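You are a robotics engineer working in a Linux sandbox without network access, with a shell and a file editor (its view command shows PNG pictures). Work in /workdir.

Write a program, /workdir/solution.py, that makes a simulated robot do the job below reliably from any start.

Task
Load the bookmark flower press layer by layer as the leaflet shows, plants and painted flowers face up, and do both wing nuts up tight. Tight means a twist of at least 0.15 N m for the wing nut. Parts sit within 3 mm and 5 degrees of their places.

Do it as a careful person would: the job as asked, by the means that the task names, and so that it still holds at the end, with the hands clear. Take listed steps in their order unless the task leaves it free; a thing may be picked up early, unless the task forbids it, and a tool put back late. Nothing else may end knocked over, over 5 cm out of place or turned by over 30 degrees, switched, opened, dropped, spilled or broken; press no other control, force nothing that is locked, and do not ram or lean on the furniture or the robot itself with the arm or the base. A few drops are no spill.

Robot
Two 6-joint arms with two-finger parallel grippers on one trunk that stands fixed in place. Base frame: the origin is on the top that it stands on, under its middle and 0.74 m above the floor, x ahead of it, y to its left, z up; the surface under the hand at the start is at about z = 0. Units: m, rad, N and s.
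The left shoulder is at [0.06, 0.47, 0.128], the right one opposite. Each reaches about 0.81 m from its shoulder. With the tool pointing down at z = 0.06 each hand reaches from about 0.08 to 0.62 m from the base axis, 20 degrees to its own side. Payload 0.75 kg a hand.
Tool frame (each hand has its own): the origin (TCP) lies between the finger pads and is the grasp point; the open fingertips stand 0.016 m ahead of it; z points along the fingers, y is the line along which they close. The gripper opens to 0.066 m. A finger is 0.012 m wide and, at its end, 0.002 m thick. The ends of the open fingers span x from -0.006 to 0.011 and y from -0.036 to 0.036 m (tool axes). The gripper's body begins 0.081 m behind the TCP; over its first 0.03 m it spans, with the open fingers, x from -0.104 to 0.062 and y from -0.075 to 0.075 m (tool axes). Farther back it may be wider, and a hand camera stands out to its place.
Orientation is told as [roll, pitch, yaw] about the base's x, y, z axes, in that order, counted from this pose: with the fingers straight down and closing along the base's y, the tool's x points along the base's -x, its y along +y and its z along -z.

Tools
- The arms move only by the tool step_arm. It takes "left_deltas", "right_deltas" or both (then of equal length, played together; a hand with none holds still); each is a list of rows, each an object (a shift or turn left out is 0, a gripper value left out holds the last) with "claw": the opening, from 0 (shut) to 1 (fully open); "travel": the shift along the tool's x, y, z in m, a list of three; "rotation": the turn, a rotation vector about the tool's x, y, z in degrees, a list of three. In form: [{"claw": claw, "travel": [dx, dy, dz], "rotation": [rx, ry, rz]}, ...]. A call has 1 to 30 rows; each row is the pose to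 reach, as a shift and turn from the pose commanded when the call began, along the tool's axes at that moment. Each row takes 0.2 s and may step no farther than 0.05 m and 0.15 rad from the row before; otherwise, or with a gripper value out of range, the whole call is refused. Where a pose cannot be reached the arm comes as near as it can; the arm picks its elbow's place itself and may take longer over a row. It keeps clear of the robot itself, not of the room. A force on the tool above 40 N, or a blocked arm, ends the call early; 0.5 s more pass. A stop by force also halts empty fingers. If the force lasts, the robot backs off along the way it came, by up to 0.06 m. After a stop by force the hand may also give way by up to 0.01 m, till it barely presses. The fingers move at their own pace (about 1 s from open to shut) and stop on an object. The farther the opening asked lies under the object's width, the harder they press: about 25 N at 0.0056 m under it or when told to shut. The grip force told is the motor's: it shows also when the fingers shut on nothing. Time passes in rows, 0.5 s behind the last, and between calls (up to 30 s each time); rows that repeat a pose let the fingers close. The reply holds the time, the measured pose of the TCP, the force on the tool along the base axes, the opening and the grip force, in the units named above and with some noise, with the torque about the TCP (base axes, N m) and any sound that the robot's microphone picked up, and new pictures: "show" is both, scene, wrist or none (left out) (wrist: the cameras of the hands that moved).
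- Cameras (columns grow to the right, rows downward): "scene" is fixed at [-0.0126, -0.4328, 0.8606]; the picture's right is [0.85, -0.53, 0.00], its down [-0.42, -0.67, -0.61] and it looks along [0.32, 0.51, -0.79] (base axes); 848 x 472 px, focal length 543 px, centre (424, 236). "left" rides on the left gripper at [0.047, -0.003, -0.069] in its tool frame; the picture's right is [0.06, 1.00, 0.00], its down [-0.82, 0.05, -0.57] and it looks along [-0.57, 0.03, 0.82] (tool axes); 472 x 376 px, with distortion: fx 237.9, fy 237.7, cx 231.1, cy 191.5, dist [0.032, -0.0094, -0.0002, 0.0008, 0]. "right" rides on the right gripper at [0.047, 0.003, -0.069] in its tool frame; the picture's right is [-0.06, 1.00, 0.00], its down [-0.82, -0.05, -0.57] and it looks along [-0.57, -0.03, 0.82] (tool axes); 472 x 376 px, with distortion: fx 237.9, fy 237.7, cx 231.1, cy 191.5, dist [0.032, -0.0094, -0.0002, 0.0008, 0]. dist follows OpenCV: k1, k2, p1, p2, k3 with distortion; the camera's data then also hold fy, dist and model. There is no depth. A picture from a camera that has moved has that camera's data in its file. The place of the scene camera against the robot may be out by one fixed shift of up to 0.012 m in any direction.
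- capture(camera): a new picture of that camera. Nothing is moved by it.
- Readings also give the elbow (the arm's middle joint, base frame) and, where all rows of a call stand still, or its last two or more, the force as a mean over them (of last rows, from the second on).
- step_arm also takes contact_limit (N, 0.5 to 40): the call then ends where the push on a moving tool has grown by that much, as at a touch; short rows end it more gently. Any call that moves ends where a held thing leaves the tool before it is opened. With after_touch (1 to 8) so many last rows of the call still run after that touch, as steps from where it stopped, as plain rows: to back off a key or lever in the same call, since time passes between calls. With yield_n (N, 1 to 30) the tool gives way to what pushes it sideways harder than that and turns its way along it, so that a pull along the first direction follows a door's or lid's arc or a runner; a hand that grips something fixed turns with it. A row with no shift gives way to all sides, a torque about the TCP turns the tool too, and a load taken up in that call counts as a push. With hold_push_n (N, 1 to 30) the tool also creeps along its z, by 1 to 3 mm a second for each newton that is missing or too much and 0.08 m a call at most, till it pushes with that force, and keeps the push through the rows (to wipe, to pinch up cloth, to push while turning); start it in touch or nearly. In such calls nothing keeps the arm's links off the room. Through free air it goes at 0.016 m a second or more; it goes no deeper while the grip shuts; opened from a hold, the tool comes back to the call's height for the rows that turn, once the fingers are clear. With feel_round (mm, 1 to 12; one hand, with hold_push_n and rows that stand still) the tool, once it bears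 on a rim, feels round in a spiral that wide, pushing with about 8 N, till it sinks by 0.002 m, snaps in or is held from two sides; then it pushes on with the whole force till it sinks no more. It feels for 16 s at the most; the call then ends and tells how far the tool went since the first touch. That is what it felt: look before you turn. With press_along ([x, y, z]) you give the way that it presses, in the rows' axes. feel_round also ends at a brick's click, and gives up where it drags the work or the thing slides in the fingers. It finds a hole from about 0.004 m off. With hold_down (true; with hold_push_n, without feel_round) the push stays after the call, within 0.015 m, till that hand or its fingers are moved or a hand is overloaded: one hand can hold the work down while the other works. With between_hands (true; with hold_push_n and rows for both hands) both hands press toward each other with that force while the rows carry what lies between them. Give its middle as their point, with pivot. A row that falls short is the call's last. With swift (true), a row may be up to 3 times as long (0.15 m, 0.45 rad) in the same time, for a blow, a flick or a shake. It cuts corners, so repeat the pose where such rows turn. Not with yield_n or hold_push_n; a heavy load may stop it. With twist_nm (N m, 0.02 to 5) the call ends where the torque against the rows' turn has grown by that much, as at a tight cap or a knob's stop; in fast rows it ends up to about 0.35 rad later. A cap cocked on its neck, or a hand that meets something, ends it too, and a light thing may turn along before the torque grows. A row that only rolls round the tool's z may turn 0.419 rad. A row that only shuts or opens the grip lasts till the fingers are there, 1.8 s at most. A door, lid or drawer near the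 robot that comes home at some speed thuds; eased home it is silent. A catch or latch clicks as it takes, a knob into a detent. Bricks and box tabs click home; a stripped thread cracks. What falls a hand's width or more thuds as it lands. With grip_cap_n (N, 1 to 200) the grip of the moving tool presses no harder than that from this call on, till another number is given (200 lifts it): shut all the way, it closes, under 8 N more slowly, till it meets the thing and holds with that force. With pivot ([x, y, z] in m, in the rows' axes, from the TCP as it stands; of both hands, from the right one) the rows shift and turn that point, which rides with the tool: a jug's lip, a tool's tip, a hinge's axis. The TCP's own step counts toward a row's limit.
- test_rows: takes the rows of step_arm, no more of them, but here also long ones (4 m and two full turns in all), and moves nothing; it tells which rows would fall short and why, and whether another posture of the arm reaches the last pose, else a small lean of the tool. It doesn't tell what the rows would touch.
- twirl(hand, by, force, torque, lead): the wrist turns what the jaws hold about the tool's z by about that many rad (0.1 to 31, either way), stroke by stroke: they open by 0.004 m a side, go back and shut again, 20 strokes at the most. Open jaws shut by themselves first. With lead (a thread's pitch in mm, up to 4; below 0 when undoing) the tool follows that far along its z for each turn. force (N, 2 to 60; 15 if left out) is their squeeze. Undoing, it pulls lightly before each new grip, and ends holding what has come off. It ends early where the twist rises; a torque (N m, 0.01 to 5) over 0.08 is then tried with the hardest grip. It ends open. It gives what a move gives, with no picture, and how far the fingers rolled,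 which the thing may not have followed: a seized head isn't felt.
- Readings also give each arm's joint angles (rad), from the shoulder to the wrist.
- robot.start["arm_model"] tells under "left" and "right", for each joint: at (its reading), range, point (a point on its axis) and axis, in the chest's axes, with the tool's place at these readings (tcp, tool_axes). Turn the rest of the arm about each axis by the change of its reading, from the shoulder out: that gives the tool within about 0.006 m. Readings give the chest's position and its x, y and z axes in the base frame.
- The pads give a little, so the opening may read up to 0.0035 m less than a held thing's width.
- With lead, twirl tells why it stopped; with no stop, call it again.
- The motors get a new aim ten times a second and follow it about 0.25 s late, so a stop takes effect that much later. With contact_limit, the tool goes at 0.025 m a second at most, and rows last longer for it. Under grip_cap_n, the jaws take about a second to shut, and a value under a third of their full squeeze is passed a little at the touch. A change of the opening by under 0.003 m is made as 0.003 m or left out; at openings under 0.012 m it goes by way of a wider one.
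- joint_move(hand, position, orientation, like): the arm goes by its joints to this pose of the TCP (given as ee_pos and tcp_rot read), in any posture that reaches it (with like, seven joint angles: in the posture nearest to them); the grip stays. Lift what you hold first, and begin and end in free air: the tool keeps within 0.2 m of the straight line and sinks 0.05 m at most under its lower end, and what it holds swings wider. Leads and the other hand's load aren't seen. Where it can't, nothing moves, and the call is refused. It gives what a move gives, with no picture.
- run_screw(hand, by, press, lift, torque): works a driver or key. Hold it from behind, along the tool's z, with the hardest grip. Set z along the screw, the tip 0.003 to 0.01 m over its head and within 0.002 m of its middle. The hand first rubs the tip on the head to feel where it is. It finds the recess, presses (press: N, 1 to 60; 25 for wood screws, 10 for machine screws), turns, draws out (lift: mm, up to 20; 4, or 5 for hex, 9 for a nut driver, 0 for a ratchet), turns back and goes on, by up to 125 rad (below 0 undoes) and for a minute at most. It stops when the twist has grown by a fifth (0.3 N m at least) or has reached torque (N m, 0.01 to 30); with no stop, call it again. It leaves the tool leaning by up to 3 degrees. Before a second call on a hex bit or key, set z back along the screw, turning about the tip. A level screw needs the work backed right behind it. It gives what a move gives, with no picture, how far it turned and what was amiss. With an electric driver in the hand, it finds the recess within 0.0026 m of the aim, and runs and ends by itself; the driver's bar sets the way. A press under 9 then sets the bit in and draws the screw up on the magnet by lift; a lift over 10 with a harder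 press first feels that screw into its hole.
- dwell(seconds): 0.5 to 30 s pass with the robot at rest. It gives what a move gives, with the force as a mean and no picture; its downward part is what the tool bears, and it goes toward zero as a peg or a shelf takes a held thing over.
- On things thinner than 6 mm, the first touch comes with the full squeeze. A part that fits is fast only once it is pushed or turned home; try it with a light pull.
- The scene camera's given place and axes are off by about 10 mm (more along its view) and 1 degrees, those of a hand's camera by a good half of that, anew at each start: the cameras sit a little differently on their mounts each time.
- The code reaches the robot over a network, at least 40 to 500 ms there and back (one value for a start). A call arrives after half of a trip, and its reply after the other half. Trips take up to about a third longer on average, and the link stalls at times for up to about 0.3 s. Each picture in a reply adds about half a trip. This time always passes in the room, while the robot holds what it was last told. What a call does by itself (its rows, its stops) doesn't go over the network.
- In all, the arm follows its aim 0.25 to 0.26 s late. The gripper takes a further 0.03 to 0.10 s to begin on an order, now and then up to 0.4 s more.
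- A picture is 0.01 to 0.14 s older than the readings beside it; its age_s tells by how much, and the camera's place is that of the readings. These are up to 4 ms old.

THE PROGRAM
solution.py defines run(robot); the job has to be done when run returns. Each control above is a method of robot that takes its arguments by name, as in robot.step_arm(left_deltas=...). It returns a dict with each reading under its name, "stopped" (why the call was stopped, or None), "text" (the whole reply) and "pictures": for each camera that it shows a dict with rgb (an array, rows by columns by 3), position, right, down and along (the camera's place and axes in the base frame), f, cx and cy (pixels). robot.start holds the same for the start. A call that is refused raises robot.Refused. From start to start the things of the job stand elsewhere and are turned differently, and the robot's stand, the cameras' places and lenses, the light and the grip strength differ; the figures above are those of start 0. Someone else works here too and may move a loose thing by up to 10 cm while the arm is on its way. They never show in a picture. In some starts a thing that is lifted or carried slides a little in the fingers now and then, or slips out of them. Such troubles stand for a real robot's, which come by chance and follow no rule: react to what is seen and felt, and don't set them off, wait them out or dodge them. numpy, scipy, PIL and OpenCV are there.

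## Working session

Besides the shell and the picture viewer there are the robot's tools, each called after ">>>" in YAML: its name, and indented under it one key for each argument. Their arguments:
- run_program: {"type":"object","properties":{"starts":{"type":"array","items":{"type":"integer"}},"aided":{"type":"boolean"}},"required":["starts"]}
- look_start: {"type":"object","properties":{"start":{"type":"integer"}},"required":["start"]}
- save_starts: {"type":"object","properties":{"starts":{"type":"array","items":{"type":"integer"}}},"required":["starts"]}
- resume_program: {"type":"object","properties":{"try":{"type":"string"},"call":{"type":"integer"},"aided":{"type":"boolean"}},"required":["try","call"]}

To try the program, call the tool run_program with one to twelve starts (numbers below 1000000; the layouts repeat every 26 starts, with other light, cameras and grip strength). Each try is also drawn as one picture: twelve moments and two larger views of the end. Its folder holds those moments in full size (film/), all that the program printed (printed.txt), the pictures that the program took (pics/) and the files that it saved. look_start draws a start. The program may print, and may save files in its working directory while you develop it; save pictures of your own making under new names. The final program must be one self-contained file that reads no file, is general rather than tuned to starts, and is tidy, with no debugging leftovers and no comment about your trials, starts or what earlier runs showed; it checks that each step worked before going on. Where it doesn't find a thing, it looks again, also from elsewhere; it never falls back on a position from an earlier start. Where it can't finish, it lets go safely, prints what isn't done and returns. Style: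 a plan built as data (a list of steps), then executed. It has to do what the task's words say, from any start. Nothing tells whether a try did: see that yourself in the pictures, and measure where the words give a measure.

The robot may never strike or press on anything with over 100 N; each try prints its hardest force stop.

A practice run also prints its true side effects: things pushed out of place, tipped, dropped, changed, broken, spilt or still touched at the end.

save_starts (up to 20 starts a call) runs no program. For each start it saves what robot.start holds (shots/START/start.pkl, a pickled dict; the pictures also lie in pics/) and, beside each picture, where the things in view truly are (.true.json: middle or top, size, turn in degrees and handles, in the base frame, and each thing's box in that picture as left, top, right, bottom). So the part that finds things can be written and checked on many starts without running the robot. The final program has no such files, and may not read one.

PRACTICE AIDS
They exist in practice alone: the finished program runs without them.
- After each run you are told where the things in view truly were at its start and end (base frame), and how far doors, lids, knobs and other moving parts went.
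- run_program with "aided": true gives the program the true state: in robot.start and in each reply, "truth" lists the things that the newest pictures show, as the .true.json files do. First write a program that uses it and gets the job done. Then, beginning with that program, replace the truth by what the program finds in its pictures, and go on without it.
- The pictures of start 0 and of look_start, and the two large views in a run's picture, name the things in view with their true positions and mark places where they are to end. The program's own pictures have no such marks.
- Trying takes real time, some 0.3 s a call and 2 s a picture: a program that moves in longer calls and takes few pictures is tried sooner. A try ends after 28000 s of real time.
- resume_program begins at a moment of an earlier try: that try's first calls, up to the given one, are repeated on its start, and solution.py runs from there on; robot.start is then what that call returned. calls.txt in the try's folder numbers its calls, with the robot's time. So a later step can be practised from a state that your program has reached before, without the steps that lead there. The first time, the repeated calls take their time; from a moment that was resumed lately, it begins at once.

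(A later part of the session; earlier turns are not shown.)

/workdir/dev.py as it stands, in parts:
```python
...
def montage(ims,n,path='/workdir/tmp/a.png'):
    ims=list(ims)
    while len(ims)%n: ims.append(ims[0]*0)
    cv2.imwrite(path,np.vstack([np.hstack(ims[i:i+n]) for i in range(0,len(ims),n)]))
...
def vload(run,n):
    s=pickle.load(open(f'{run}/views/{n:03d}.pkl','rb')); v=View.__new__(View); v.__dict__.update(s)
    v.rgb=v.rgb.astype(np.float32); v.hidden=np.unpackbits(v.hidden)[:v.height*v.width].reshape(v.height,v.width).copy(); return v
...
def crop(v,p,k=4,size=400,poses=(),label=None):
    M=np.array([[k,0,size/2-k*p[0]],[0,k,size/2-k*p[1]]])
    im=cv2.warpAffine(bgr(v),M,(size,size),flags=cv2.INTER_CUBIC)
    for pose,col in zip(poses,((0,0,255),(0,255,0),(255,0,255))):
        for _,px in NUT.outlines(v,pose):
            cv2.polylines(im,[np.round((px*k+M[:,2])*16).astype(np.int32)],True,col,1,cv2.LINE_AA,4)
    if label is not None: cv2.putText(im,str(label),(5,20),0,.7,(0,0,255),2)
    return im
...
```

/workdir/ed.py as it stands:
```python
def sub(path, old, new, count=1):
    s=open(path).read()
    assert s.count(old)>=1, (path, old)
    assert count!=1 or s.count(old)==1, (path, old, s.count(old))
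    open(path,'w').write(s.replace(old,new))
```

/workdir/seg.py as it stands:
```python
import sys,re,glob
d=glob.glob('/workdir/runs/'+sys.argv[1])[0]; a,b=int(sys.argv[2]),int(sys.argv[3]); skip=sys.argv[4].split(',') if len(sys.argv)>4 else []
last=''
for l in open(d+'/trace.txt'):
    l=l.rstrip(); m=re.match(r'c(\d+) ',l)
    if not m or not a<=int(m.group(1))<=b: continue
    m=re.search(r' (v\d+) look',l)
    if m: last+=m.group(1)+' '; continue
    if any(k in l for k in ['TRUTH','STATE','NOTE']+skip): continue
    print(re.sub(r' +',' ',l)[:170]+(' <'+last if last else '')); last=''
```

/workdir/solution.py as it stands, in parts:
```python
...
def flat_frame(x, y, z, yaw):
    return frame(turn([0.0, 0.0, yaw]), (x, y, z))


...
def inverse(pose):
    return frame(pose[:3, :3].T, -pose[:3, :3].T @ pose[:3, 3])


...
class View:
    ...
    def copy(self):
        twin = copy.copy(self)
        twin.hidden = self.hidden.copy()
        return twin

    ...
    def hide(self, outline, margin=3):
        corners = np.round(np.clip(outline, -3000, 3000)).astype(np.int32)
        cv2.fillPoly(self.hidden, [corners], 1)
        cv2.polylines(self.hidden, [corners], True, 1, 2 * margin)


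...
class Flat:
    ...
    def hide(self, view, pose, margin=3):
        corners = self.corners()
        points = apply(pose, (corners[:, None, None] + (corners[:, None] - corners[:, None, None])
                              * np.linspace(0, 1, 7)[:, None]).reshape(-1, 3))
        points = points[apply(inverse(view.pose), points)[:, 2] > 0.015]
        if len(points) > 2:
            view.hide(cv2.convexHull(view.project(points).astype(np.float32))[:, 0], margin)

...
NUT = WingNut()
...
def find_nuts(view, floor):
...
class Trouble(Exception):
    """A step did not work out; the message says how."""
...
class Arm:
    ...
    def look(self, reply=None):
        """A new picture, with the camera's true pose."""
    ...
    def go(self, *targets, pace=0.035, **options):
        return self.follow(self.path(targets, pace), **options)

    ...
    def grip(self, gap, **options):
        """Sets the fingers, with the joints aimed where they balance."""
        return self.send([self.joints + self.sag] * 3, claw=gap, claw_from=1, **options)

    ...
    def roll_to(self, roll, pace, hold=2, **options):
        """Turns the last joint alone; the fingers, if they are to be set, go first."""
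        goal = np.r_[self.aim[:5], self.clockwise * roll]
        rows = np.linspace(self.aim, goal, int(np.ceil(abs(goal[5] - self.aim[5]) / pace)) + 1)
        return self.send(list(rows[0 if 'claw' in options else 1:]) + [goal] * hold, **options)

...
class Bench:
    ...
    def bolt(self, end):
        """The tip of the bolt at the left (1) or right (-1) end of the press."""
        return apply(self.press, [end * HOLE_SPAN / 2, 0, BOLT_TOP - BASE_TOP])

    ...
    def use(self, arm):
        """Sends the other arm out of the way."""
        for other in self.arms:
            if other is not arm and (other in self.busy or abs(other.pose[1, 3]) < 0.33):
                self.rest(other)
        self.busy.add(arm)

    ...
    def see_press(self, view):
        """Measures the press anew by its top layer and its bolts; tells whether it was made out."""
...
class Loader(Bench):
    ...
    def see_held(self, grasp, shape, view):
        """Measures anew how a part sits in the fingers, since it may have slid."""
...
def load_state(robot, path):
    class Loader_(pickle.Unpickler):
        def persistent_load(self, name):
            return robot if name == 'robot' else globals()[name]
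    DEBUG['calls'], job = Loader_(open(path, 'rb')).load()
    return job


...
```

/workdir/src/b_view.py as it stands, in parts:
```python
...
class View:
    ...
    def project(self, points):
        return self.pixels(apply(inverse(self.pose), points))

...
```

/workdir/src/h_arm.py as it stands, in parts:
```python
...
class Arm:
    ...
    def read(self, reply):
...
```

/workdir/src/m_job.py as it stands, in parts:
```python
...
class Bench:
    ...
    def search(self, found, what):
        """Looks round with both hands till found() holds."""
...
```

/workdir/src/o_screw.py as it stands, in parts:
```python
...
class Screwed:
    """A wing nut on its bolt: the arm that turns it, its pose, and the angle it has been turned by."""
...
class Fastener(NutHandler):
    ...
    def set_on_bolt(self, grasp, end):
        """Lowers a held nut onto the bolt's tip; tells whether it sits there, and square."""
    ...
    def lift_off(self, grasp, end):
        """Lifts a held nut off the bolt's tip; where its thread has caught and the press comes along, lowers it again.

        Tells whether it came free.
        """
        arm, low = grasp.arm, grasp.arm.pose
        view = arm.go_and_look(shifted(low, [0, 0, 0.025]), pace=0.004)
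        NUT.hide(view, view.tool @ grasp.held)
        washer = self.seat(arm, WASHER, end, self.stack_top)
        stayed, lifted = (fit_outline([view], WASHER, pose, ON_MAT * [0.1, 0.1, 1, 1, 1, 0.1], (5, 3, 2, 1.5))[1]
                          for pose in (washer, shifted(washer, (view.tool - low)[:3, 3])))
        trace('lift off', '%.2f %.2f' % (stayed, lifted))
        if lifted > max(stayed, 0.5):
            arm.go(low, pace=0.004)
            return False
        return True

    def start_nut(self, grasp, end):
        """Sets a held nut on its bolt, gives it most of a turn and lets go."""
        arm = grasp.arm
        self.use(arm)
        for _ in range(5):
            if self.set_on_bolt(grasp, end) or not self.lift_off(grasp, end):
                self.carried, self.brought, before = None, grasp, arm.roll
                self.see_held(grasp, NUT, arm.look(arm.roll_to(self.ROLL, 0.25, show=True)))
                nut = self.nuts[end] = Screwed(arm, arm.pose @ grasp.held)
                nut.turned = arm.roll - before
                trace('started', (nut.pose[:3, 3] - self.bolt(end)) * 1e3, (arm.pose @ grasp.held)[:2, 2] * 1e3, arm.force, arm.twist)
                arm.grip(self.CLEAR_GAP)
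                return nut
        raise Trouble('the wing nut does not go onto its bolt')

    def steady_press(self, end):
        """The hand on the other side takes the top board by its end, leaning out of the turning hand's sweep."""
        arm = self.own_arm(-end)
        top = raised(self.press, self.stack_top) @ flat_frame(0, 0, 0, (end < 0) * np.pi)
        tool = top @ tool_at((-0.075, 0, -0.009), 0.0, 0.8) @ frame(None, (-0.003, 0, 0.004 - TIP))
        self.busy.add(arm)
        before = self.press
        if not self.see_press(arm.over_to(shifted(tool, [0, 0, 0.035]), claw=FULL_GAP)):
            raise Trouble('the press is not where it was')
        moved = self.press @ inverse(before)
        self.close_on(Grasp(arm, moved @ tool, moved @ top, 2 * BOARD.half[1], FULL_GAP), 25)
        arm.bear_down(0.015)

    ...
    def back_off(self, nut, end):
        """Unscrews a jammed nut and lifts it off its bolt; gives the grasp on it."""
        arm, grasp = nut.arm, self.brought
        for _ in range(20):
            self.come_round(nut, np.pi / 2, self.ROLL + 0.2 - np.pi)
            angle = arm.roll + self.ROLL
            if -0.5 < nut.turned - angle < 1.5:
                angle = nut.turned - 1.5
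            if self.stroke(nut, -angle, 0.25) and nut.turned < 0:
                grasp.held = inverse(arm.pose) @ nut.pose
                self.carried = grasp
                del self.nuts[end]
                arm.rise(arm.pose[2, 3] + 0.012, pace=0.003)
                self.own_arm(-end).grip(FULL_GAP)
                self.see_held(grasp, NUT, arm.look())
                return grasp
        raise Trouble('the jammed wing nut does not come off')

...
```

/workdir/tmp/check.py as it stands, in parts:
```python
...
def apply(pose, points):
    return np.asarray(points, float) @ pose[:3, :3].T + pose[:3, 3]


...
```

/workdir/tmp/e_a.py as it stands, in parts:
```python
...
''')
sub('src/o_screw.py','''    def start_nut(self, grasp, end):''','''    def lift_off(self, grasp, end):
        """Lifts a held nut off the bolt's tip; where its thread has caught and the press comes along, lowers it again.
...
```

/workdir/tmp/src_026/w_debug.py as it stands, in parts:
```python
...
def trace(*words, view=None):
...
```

```bash
cd /workdir; grep -n "TROUBLE" runs/029_start14[34]/trace.txt runs/029_start13[1-9]/trace.txt runs/029_start149/trace.txt | cut -c1-150; c=$(grep -m1 "does not stand" runs/029_start143/trace.txt | sed 's/c\([0-9]*\) .*/\1/'); python seg.py 029_start143 $((c-14)) $((c+12)) settle | cut -c1-160; c=$(grep -m1 "do not get down" runs/029_start144/trace.txt | sed 's/c\([0-9]*\) .*/\1/'); python seg.py 029_start144 $((c-14)) $((c+75)) press | cut -c1-160
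```

```text
runs/029_start143/trace.txt:324:c280 t568 TROUBLE the wing nut does not stand on its bolt 
runs/029_start144/trace.txt:182:c171 t316 TROUBLE the left arm stopped: stopped in row 5 (left hand): the held thing left the tool; the commanded pose
runs/029_start144/trace.txt:310:c270 t605 TROUBLE the fingers do not get down round the part 
runs/029_start144/trace.txt:461:c407 t939 TROUBLE the fingers do not get down round the part 
runs/029_start144/trace.txt:481:c421 t990 TROUBLE the fingers do not get down round the part 
runs/029_start133/trace.txt:100:c90 t157 TROUBLE the right arm stopped: stopped in row 6 (right hand): the held thing left the tool; the commanded pos
runs/029_start134/trace.txt:459:c417 t816 TROUBLE the right arm stopped: stopped in row 9 (right hand): the held thing left the tool; the commanded po
runs/029_start136/trace.txt:399:c358 t647 TROUBLE the right arm stopped: stopped in row 3 (right hand): the held thing left the tool; the commanded po
c267 t542 press [-15.2 -1.1] 0.93 [-15. 0.2] 89.78 0.90 ['0.90', '0.90', '0.90'] <v97 
c272 t550 gripped 0.0576 off [-0.4 -0.3 0.2 9.3 -2.8 5.7]
c275 t554 on bolt [-15.5 -83.9 70.2] off [-0.2 -1.1 2.2] 5 ['0.10', '0.07', '0.00'] <v98 v99 
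c277 t560 on bolt [ -3.1 -87.2 68.5] off [12.2 -4.4 0.5] 12 ['0.00', '0.08', '0.13'] <v100 v101 
c279 t565 on bolt [ -2.9 -87.4 68.3] off [12.4 -4.5 0.4] 12 ['0.00', '0.07', '0.13'] <v102 v103 
c280 t568 TROUBLE the wing nut does not stand on its bolt <v104 
c286 t585 press [-14.3 -1.3] 0.99 [-14.1 -0.5] 90.08 0.92 ['0.92', '0.92', '0.92'] <v105 
c286 t585 noted [('wing nut', [-103.0, 138.0, 10.0])]
c288 t592 on bolt [ -1.5 -86.8 70.9] off [12.5 -3.4 3. ] 12 ['0.00', '0.14', '0.11'] <v106 v107 
c291 t604 on bolt [-23.9 -91.8 68.1] off [-9.9 -8.4 0.1] -7 ['0.00', '0.10', '0.11'] <v108 v109 
c256 t557 settle 1 worst 0.55
c257 t560 gripped 0.0256 off [ 0.1 0.2 -0.1 -3.3 -0.4 5.1]
c258 t562 held [ 0.5 -0.3 0.6 -11.4 -32.6 33.4] 0.88 <v92 
c258 t562 set down (-0.11, -0.08) axis [-0.716 0.697 -0.028] wings [-0.686 -0.696 0.212] None 0.0255156643667398
c259 t569 held [ 0.4 -0.2 -0.3 -9. -2.7 14.9] 0.97 <v93 
c261 t573 settle 1 worst 0.69
c264 t578 noted [('wing nut', [-156.0, 14.0, 6.0])] <v94 
c266 t587 noted [('wing nut', [-156.0, 7.0, 13.0]), ('wing nut', [-104.0, -88.0, 12.0])] <v95 v96 
c266 t587 noted [('wing nut', [-103.0, -91.0, 11.0]), ('wing nut', [-155.0, 7.0, 13.0])]
c266 t587 nut [-155.6 7.5 14.6] axis [-0. 1. -0.] wings [-1. -0. 0.3] 0.83
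c266 t587 plan 2.84 0 pinch 1.45
c267 t601 take nut left lean 15 moved [ 0.1 0.2 -0. 3.9 0.6 8.9] grip [-0.1 -0. 11.1] 2.1658206535660187 <v97 
c269 t604 settle 2 worst 0.40
c270 t605 TROUBLE the fingers do not get down round the part
c274 t613 noted [('wing nut', [-108.0, -86.0, 8.0]), ('wing nut', [-27.0, -18.0, 63.0])] <v98 
c277 t627 on bolt [-31.1 -85. 64.4] off [-15.6 -2.3 -1.8] -90 ['0.00', '0.12', '0.14'] <v99 v100 
c279 t634 noted [] <v101 v102 
c279 t634 noted []
c281 t643 noted [('wing nut', [-105.0, -86.0, 15.0]), ('wing nut', [-159.0, 16.0, 3.0])] <v103 v104 
c281 t643 noted [('wing nut', [-105.0, -86.0, 15.0])]
c281 t643 nut [-104.5 -86.1 14.7] axis [-0.698 0.715 -0.043] wings [ 0.698 0.665 -0.266] 0.83
c281 t643 plan 0.86 0 pinch 0.01
c282 t656 take nut right lean 15 moved [-0.3 0.2 -0.1 4.6 7. -0.7] grip [-0.1 0. 11.1] 0.14999999999999988 <v105 
c283 t657 settle 1 worst 0.84
c286 t661 settle 2 worst 0.47
c287 t664 gripped 0.032 off [-0.385 -0.273 0.199 0.523 0.041 0.58 ]
c288 t665 held [ -0.2 0.4 1. 4.5 -18.3 3.1] 0.92 <v106 
c288 t665 set down (-0.11, -0.125) axis [-0.261 0.435 0.862] wings [ 0.733 0.67 -0.116] 0 0.024287143834640902
c289 t672 held [ -0.2 0.1 0.6 -14.1 -19.5 1.2] 0.76 <v107 
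c291 t676 settle 1 worst 0.58
c294 t681 noted [('wing nut', [-108.0, -131.0, 8.0]), ('wing nut', [-164.0, 27.0, 9.0])] <v108 
c296 t691 noted [('wing nut', [-108.0, -132.0, 9.0])] <v109 v110 
c296 t691 noted [('wing nut', [-105.0, -127.0, 0.0])]
c296 t691 nut [-108.4 -131.7 8.5] axis [ 0. -0. 1.] wings [-0.675 -0.738 0.004] 0.91
c297 t698 take nut right lean 0 moved [ 0.1 0.1 -0.2 2.9 -2. -0.4] grip [0. 0. 9.] 0.0 <v111 
c298 t699 settle 1 worst 0.58
c303 t705 settle 4 worst 0.64
c304 t707 gripped 0.032 off [ 0.2 0.7 -0.4 6.6 -2.4 2.5]
c305 t709 held [-0.4 -0.8 0.9 7. -0.2 -1.9] 1.00 <v112 
c306 t713 held [-0.3 -0.1 1. 0.5 13.9 1.8] 0.96 <v113 
c307 t715 held [ 0.4 -0.2 -0.9 6. -0.7 -4.7] 0.97 <v114 
c309 t718 settle 2 worst 0.80
c310 t0 held [-0.2 0. 0.3 0.8 -0.1 1. ] 0.98 <v115 
c312 t0 held [-0. -0.2 0.4 3.8 14.5 0.7] 0.99 <v116 
c312 t0 dipped [-1.1 -0.4 -2.9] [2.5 5.3] [ -8. -12.6 -1.5]
c313 t726 held [ 0. 0.4 -0.4 -19.9 15.7 7.8] 0.86 <v117 
c313 t726 started [-0.3 -0.9 -3.9] [ 7.6 -6.9] [-2.9 -4.2 1.1] 0.06975040491534454
c316 t734 settle 1 worst 0.59 <v118 
c317 t736 settle 0 worst 0.40
c318 t737 gripped 0.0576 off [ 0.3 -0.4 0.4 0.5 2. -3.3]
c321 t741 on bolt [-15.6 -83.1 65.3] off [-0.8 0.2 1.3] -0 ['0.94'] <v119 v120 
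c321 t741 settle 0 worst 0.48
c322 t748 stroke 3.13 of 3.14 turned 8.3 True twist 0.09 gap 32.0 [-4.7 -9.3 -0.2]
c324 t751 on bolt [-15.3 -83.7 65. ] off [ 0.286 -0.684 0.127] -0 ['0.93'] <v121 v122 
c327 t755 settle 3 worst 0.55
c329 t762 stroke 3.15 of 3.15 turned 11.5 True twist 0.07 gap 32.0 [ 8.1 14.3 2.6]
c331 t765 on bolt [-16.2 -84. 64.3] off [-0.877 -0.231 -0.166] 0 ['0.94'] <v123 v124 
c331 t765 settle 0 worst 0.69
c332 t769 stroke 3.14 of 3.14 turned 14.6 True twist 0.03 gap 32.0 [-10.1 -16.4 0. ]
c334 t773 on bolt [-16.2 -84.1 63.9] off [-0.019 -0.078 0.07 ] 0 ['0.93'] <v125 v126 
c336 t775 settle 2 worst 0.28
c338 t780 stroke 3.14 of 3.15 turned 17.8 True twist 0.07 gap 32.0 [-0.7 -1.4 0.7]
c340 t783 on bolt [-15.6 -84.1 63.4] off [ 0.559 -0.047 0.009] 0 ['0.95'] <v127 v128 
c340 t783 settle 0 worst 0.61
c341 t787 stroke 3.14 of 3.15 turned 20.9 True twist 0.03 gap 32.0 [0.5 1.1 0.6]
c343 t790 on bolt [-16. -85. 63.] off [-0.362 -0.891 0.139] 0 ['0.91'] <v129 v130 
c344 t792 settle 1 worst 0.47
```

```bash
cd /workdir; python seg.py 029_start143 245 266 settle | cut -c1-160;  python seg.py 029_start143 292 312 settle,held | cut -c1-160; python seg.py 029_start144 396 440 press,settle,held | cut -c1-160; python -c "
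from dev import *
ims=[]
for r,ns in (('143',[94,95,96,98]),('144',[96,97,104,153])):
  for i in ns:
    v=vload('runs/029_start'+r,i); im=crop(v,v.project(apply(v.tool,[0,0,.03])),1.8,380,label=r+' '+str(i)); ims.append(im)
montage(ims,4)
"
```

```text
c245 t494 held [-0.2 -0.1 0. -6.5 -9.1 -3.7] 0.97 <v86 
c247 t506 held [-0.3 -0. 1.8 -4.4 3. 1.8] 0.99 <v87 
c247 t506 press [-16. -1.] 1.00 [-15.2 -0. ] 90.29 1.00 ['1.00', '1.00', '1.00']
c248 t508 held [ 0.1 -0. -0.4 1.4 -4.4 -0.4] 1.00 <v88 
c254 t0 held [-0.1 -0. 0.1 1.5 0.2 -0. ] 0.99 <v89 
c256 t0 held [ -0.6 -0.1 0.1 1.6 -35.9 -1.6] 0.99 <v90 
c256 t0 dipped [-1. -0.6 -2. ] [52.9 20.9] [-6.5 -8.4 0.9]
c257 t520 lift off 0.70 0.00 <v91 
c258 t522 held [-0.2 0.2 0.3 -5.3 -8.8 4.6] 0.97 <v92 
c258 t522 press [-15.5 -1. ] 0.98 [-14.6 -0.1] 90.08 1.00 ['1.00', '1.00', '1.00']
c259 t524 held [ 0. -0.1 -0.3 3.7 -9.5 -0.2] 0.99 <v93 
c262 t0 held [ 0.1 -0. -0.1 2.7 4.8 -0.7] 0.97 <v94 
c264 t0 held [ 0.1 -0. -0. 0.8 3.4 -1.1] 0.97 <v95 
c264 t0 dipped [ 0.8 1.1 -1.1] [ 3.9 -7.7] [-2.8 -3.9 2.3]
c265 t535 held [ 0.9 -0. -1. 1.4 36.4 -2.4] 0.87 <v96 
c265 t535 started [ 5.8 -3. -0. ] [-50. -8.] [-3.9 -7.9 1.7] 0.07362996115426178
c294 t616 noted [('wing nut', [-101.0, 133.0, 13.0])] <v110 v111 
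c294 t616 noted [('wing nut', [-101.0, 133.0, 14.0])]
c294 t616 nut [-100.6 133.2 13.9] axis [ 0.3 -1. -0. ] wings [-0.9 -0.3 0.3] 0.88
c294 t616 plan 0.82 0 pinch 0.02
c295 t627 take nut left lean 15 moved [ 0. -0. -0.3 -6. 0.2 3.5] grip [-0.1 0. 11.1] 0.14999999999999988 <v112 
c300 t635 gripped 0.0319 off [ 0.5 -0.9 0.2 -2.8 1. 3. ]
c301 t637 set down (-0.11, -0.08) axis [ 0.445 -0.252 0.859] wings [-0.673 -0.727 0.136] 0 0.0753154533279708 <v113 
c310 t658 noted [('wing nut', [-115.0, -76.0, 8.0]), ('wing nut', [-0.0, -169.0, 16.0])] <v114 v115 
c399 t0 === STEP ('fasten', 'wing nut', 1) <v148 
c404 t923 noted [('wing nut', [-156.0, 7.0, 13.0])] <v149 v150 
c404 t923 noted [('wing nut', [-155.0, 7.0, 14.0])]
c404 t923 nut [-155.6 7.4 14.2] axis [-0. 1. 0.] wings [ 1. 0. -0.3] 0.84
c404 t923 plan 2.68 0 pinch 1.62
c405 t936 take nut left lean 15 moved [ 0.1 0.4 -0. 2.6 1.2 4.8] grip [-0.1 -0. 11.1] 2.019056172507565 <v151 
c407 t939 TROUBLE the fingers do not get down round the part
c412 t952 noted [('wing nut', [-159.0, 6.0, 11.0]), ('wing nut', [-4.0, 16.0, 62.0])] <v152 
c414 t961 on bolt [-19.3 99.1 65.8] off [-4.9 18. -0.4] 21 ['0.00', '0.22', '0.13'] <v153 v154 
c416 t968 noted [('wing nut', [-156.0, 8.0, 15.0])] <v155 v156 
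c416 t968 noted []
c418 t977 noted [('wing nut', [-155.0, 7.0, 11.0])] <v157 v158 
c418 t977 noted [('wing nut', [-155.0, 7.0, 14.0])]
c418 t977 nut [-155.6 7.5 14.4] axis [-0.1 1. -0. ] wings [ 1. 0. -0.3] 0.85
c418 t977 plan 3.10 1.5707963267948966 pinch 1.61
c419 t988 take nut left lean -15 moved [-0.1 -0.3 -0.2 0.7 3.3 -5.2] grip [ 6.1 0. 11.1] 2.15 <v159 
c421 t990 TROUBLE the fingers do not get down round the part
c425 t997 noted [('wing nut', [-155.0, 8.0, 15.0]), ('wing nut', [-4.0, 16.0, 63.0])] <v160 
c427 t1006 on bolt [-19.3 99. 65.7] off [-5. 17.8 -0.5] 21 ['0.13', '0.23', '0.12'] <v161 v162 
c429 t1016 noted [] <v163 v164 
c429 t1016 noted []
c431 t1026 noted [('wing nut', [-155.0, 7.0, 13.0])] <v165 v166 
c431 t1026 noted [('wing nut', [-155.0, 7.0, 13.0])]
c431 t1026 nut [-155.6 7.4 14.4] axis [-0.1 1. -0. ] wings [ 1. 0. -0.3] 0.84
c431 t1026 plan 3.05 None pinch 1.45
c432 t1038 take nut left lean 0 moved [-0. 0.2 0.1 0.6 2.5 4.3] grip [ 1.6 -2.7 10.5] 1.447920267959177 <v167 
c439 t1048 gripped 0.0104 off [-0.2 0.7 -0.3 1.6 -3.7 6.4]
c440 t1050 set down (-0.11, -0.08) axis [-0.3 1. 0. ] wings [ 1. 0.3 -0. ] None 0.025754465269155036 <v168 
```

View /workdir/tmp/a.png

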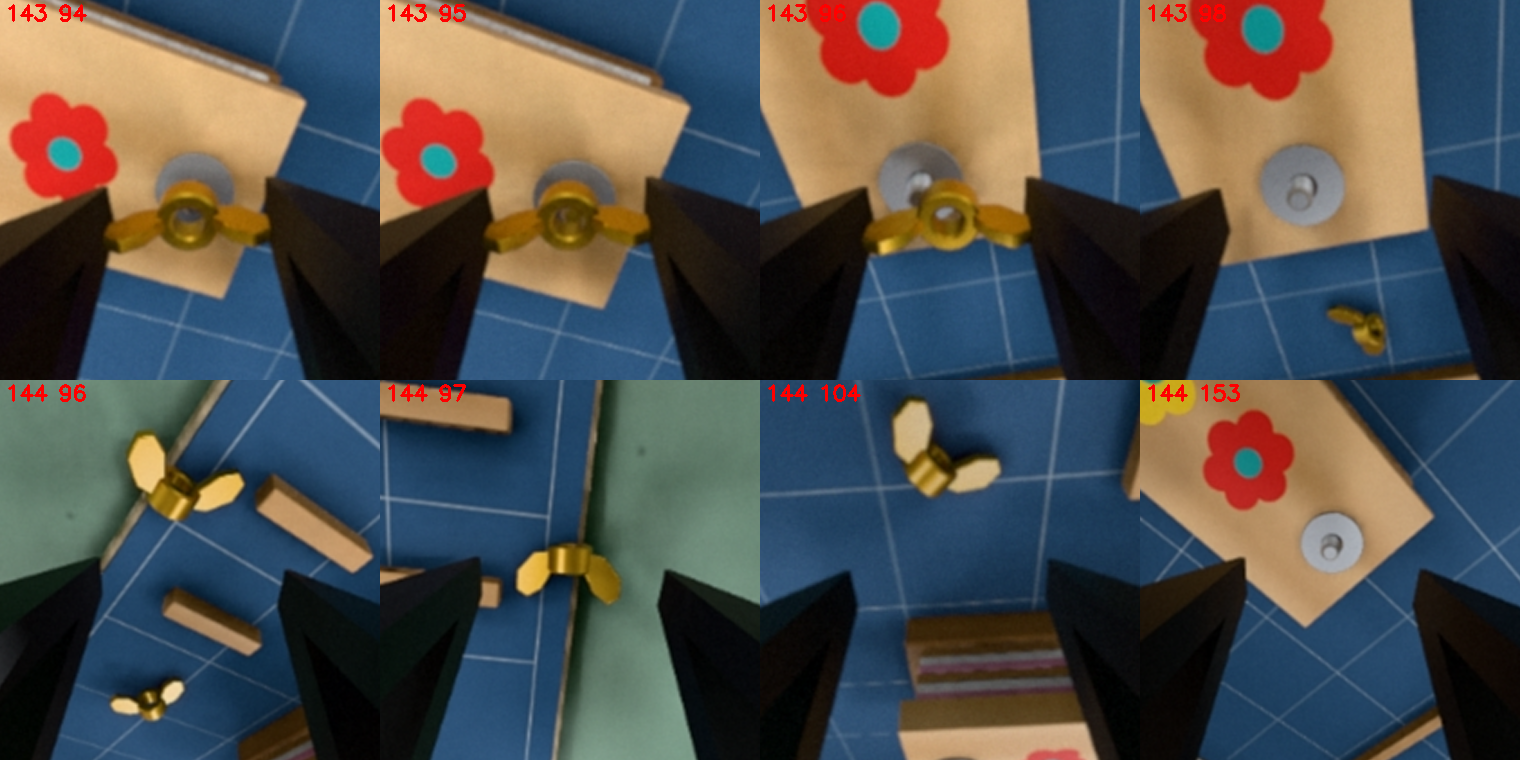

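```bash
cd /workdir; cat > t.py <<'E'
import glob,re,numpy as np
rows=[]
for f in sorted(glob.glob('runs/02[3-9]_start*/trace.txt')):
    L=open(f).read().split('\n'); d=None
    for i,l in enumerate(L):
        m=re.search(r'(dipped|started) \[([^\]]*)\] \[([^\]]*)\]',l)
        if not m: continue
        e=np.array(m.group(2).split(),float); t=np.array(m.group(3).split(),float)
        if m.group(1)=='dipped': d=(e,t)
        elif d is not None:
            nxt=[x for x in L[i+1:i+60] if re.search('stroke|TROUBLE',x)][:2]
            rows.append((np.hypot(*d[0][:2]),d[0][2],np.hypot(*d[1]),np.hypot(*e[:2]),e[2],np.hypot(*t),f[5:17],' | '.join(re.sub(r'c\d+ t\d+ ','',x)[:42] for x in nxt)))
print(len(rows))
for k in (3,4,5):
    print('by',k)
    for r in sorted(rows,key=lambda r:-r[k])[:7]: print('dip xy %.1f z %.1f tilt %.0f -> xy %.1f z %.1f tilt %.0f'%r[:6],*r[6:])
E
python t.py; grep -E "^c(269|270|406|407|420|421) " runs/029_start144/joints.txt | cut -c1-260
```

```text
65
by 3
dip xy 1.4 z -1.1 tilt 9 -> xy 6.5 z -0.0 tilt 51 029_start143 TROUBLE the wing nut does not stand on its
dip xy 0.6 z -1.6 tilt 14 -> xy 2.8 z -2.5 tilt 8 029_start133 stroke 3.15 of 3.16 turned 8.4 True twist  | stroke 3.14 of 3.15 turned 11.5 True twist
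dip xy 1.9 z -2.3 tilt 23 -> xy 2.5 z -3.8 tilt 23 029_start143 stroke 3.12 of 3.12 turned 8.3 True twist  | stroke 3.12 of 3.13 turned 11.4 True twist
dip xy 0.9 z -1.5 tilt 9 -> xy 1.9 z -2.5 tilt 8 029_start132 stroke 3.14 of 3.15 turned 8.3 True twist  | stroke 3.14 of 3.14 turned 11.5 True twist
dip xy 0.8 z -1.5 tilt 5 -> xy 1.8 z -3.1 tilt 3 024_start39/ stroke 3.14 of 3.15 turned 8.3 True twist  | stroke 3.14 of 3.15 turned 11.5 True twist
dip xy 1.2 z -1.4 tilt 16 -> xy 1.7 z -2.4 tilt 22 024_start31/ stroke 3.15 of 3.15 turned 8.3 True twist  | stroke 3.15 of 3.16 turned 11.5 True twist
dip xy 0.4 z -2.0 tilt 4 -> xy 1.7 z -2.5 tilt 29 024_start37/ stroke 3.15 of 3.16 turned 8.4 True twist  | stroke 3.13 of 3.14 turned 11.5 True twist
by 4
dip xy 1.4 z -1.1 tilt 9 -> xy 6.5 z -0.0 tilt 51 029_start143 TROUBLE the wing nut does not stand on its
dip xy 1.0 z -1.2 tilt 36 -> xy 0.9 z -1.0 tilt 27 024_start48/ stroke 3.21 of 3.21 turned 8.4 True twist  | stroke 3.17 of 3.18 turned 11.5 True twist
dip xy 0.4 z -1.8 tilt 9 -> xy 0.1 z -1.6 tilt 17 027_start112 stroke 3.14 of 3.16 turned 8.3 True twist  | stroke 3.13 of 3.15 turned 11.5 True twist
dip xy 0.1 z -1.1 tilt 4 -> xy 1.6 z -1.7 tilt 9 029_start143 stroke 3.13 of 3.14 turned 8.3 True twist  | stroke 3.15 of 3.16 turned 11.5 True twist
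dip xy 0.7 z -1.3 tilt 27 -> xy 1.1 z -2.0 tilt 14 024_start35/ stroke 3.14 of 3.15 turned 8.3 True twist  | stroke 3.14 of 3.14 turned 11.5 True twist
dip xy 0.3 z -0.8 tilt 9 -> xy 0.3 z -2.0 tilt 12 024_start42/ stroke 3.14 of 3.15 turned 8.3 True twist  | stroke 3.15 of 3.15 turned 11.5 True twist
dip xy 0.6 z -1.0 tilt 9 -> xy 1.1 z -2.0 tilt 10 024_start44/ stroke 3.14 of 3.15 turned 8.3 True twist  | stroke 3.14 of 3.15 turned 11.5 True twist
by 5
dip xy 1.4 z -1.1 tilt 9 -> xy 6.5 z -0.0 tilt 51 029_start143 TROUBLE the wing nut does not stand on its
dip xy 0.7 z -2.4 tilt 38 -> xy 0.4 z -2.9 tilt 39 024_start26/ stroke 3.20 of 3.21 turned 8.4 True twist  | stroke 3.15 of 3.15 turned 11.5 True twist
dip xy 0.4 z -2.0 tilt 4 -> xy 1.7 z -2.5 tilt 29 024_start37/ stroke 3.15 of 3.16 turned 8.4 True twist  | stroke 3.13 of 3.14 turned 11.5 True twist
dip xy 1.0 z -1.2 tilt 36 -> xy 0.9 z -1.0 tilt 27 024_start48/ stroke 3.21 of 3.21 turned 8.4 True twist  | stroke 3.17 of 3.18 turned 11.5 True twist
dip xy 0.4 z -2.3 tilt 5 -> xy 1.2 z -3.8 tilt 24 024_start39/ stroke 3.18 of 3.19 turned 8.3 True twist  | stroke 3.14 of 3.15 turned 11.5 True twist
dip xy 0.6 z -1.4 tilt 4 -> xy 0.9 z -2.4 tilt 24 029_start152 stroke 3.16 of 3.16 turned 8.3 True twist  | stroke 3.18 of 3.19 turned 11.5 True twist
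dip xy 1.9 z -2.3 tilt 23 -> xy 2.5 z -3.8 tilt 23 029_start143 stroke 3.12 of 3.12 turned 8.3 True twist  | stroke 3.12 of 3.13 turned 11.4 True twist
c269 l n2 daim    1.1   -0.7    9.6    0.0   -2.5   -9.6 | dq    0.6    2.6    3.7   -2.3    1.0   -6.9 | lag   -1.0   -6.8    0.3    2.1    0.9   -3.1 | sag   -0.4  -20.0   -6.2   -0.2    1.9   -0.5 | gap 44.5 F [ 1.2 -1.5  4. ]
c270 l n5 daim   -3.6   35.9   30.6   20.6  -76.7  -22.6 | dq   -5.0   23.2   27.0   25.5  -60.9  -24.8 | lag    0.4    5.9    3.9   -2.8  -14.8   -0.9 | sag   -0.4  -19.6   -5.8   -0.2    1.9   -0.1 | gap 44.2 F [ 0.1  0.9 15.2]
c406 l n2 daim   -3.5   21.5   11.9    0.1  -23.9    6.6 | dq    0.5   16.4   21.8    1.2  -30.6    4.9 | lag   -1.7   -1.0    0.7   -2.8   -5.2    4.5 | sag   -1.2  -18.7   -2.6   -1.6   -4.0    0.7 | gap 45.0 F [ 0.4 -2.9  4.6]
c407 l n5 daim    4.1   40.1   25.3   16.8  -68.2  -26.4 | dq   -0.8   29.3   22.2   12.2  -60.4  -15.9 | lag    3.2    9.8    3.7    1.8  -13.1   -6.1 | sag   -1.2  -17.0   -3.1   -1.6   -3.4    0.7 | gap 44.5 F [-1.2  3.6 18.4]
c420 l n2 daim   -1.4   32.0  -17.7   -5.1    6.2   -5.3 | dq    0.4   29.2    1.9    2.1   -4.0  -16.0 | lag   -2.3   -2.9  -16.3    0.5    2.6   -1.1 | sag   -1.9  -17.0   -6.6    2.6   -1.4   -2.9 | gap 45.1 F [-4.3  8.4  0.4]
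c421 l n5 daim   -5.0   29.8   52.7   33.0  -95.6  -33.0 | dq   -7.3   18.5   31.4   29.1  -75.4  -24.5 | lag    0.1    8.4    5.0    4.4  -17.6   -9.6 | sag   -1.9  -16.4   -6.6    2.6   -1.4   -1.1 | gap 44.4 F [-1.4  4.6 20. ]
```

```bash
cd /workdir; cat > t.py <<'E'
from ed import sub
f='src/o_screw.py'
s=open(f).read()
a=s.index('    def start_nut'); b=s.index('    def steady_press')
s=s[:a]+'''    def slid_off(self, grasp, end, view):
        """Whether a held nut is beside its bolt, rather than having dragged the press along."""
        pose = view.tool @ grasp.held

        def beside():
            return np.linalg.norm(pose[:2, 3] - self.bolt(end)[:2]) > 0.004

        NUT.hide(view, pose)
        return beside() and self.see_press(view) and beside()

    def start_nut(self, grasp, end):
        """Sets a held nut on its bolt, gives it most of a turn and lets go."""
        arm = grasp.arm
        self.use(arm)
        for _ in range(6):
            self.carried = grasp
            if not self.set_on_bolt(grasp, end) and self.lift_off(grasp, end):
                continue
            self.carried, self.brought, before = None, grasp, arm.roll
            view = arm.look(arm.roll_to(self.ROLL, 0.25, show=True))
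            self.see_held(grasp, NUT, view)
            trace('started', ((arm.pose @ grasp.held)[:3, 3] - self.bolt(end)) * 1e3, (arm.pose @ grasp.held)[:2, 2] * 1e3, arm.force, arm.twist)
            if self.slid_off(grasp, end, view) and self.lift_off(grasp, end):
                continue
            nut = self.nuts[end] = Screwed(arm, arm.pose @ grasp.held)
            nut.turned = arm.roll - before
            arm.grip(self.CLEAR_GAP)
            return nut
        self.carried = grasp
        raise Trouble('the wing nut does not go onto its bolt')

'''+s[b:]
open(f,'w').write(s)
sub(f,'''            self.carried = grasp
            if not self.set_on_bolt(grasp, end) and self.lift_off(grasp, end):''','''            if not self.set_on_bolt(grasp, end) and self.lift_off(grasp, end):''')
sub(f,'''        self.carried = grasp
        raise Trouble('the wing nut does not go onto its bolt')''','''        raise Trouble('the wing nut does not go onto its bolt')''')
sub(f,'''            arm.go(low, pace=0.004)
            return False
        return True
''','''            arm.go(low, pace=0.004)
            return False
        self.carried = grasp
        return True
''')
E
python t.py; cat > t.py <<'E'
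import dev
exec(open('src/z_main.py').read(), dev.__dict__)
from dev import *
job=load_state(None,'runs/029_start143/state_9.pkl'); job.pending=None
v=vload('runs/029_start143',96)
class G: pass
g=G(); p=flat_frame(*(job.bolt(-1)+[.0058,-.003,0]),0)
v0=v.copy(); ns=[n for n in find_nuts(v,.076)]
print([(n.pose[:3,3]*1e3,n.share) for n in ns], job.bolt(-1))
g.held=inverse(v.tool)@ns[0].pose
print(job.slid_off(g,-1,v), job.bolt(-1))
E
python t.py; ./build.sh; python -m pyflakes solution.py 2>/dev/null | head
```

```text
[(array([ -8.631 , -86.1573,  67.8296]), 0.8985507246376812)] [-0.0161 -0.0829  0.068 ]
True [-0.0145 -0.0829  0.068 ]
```

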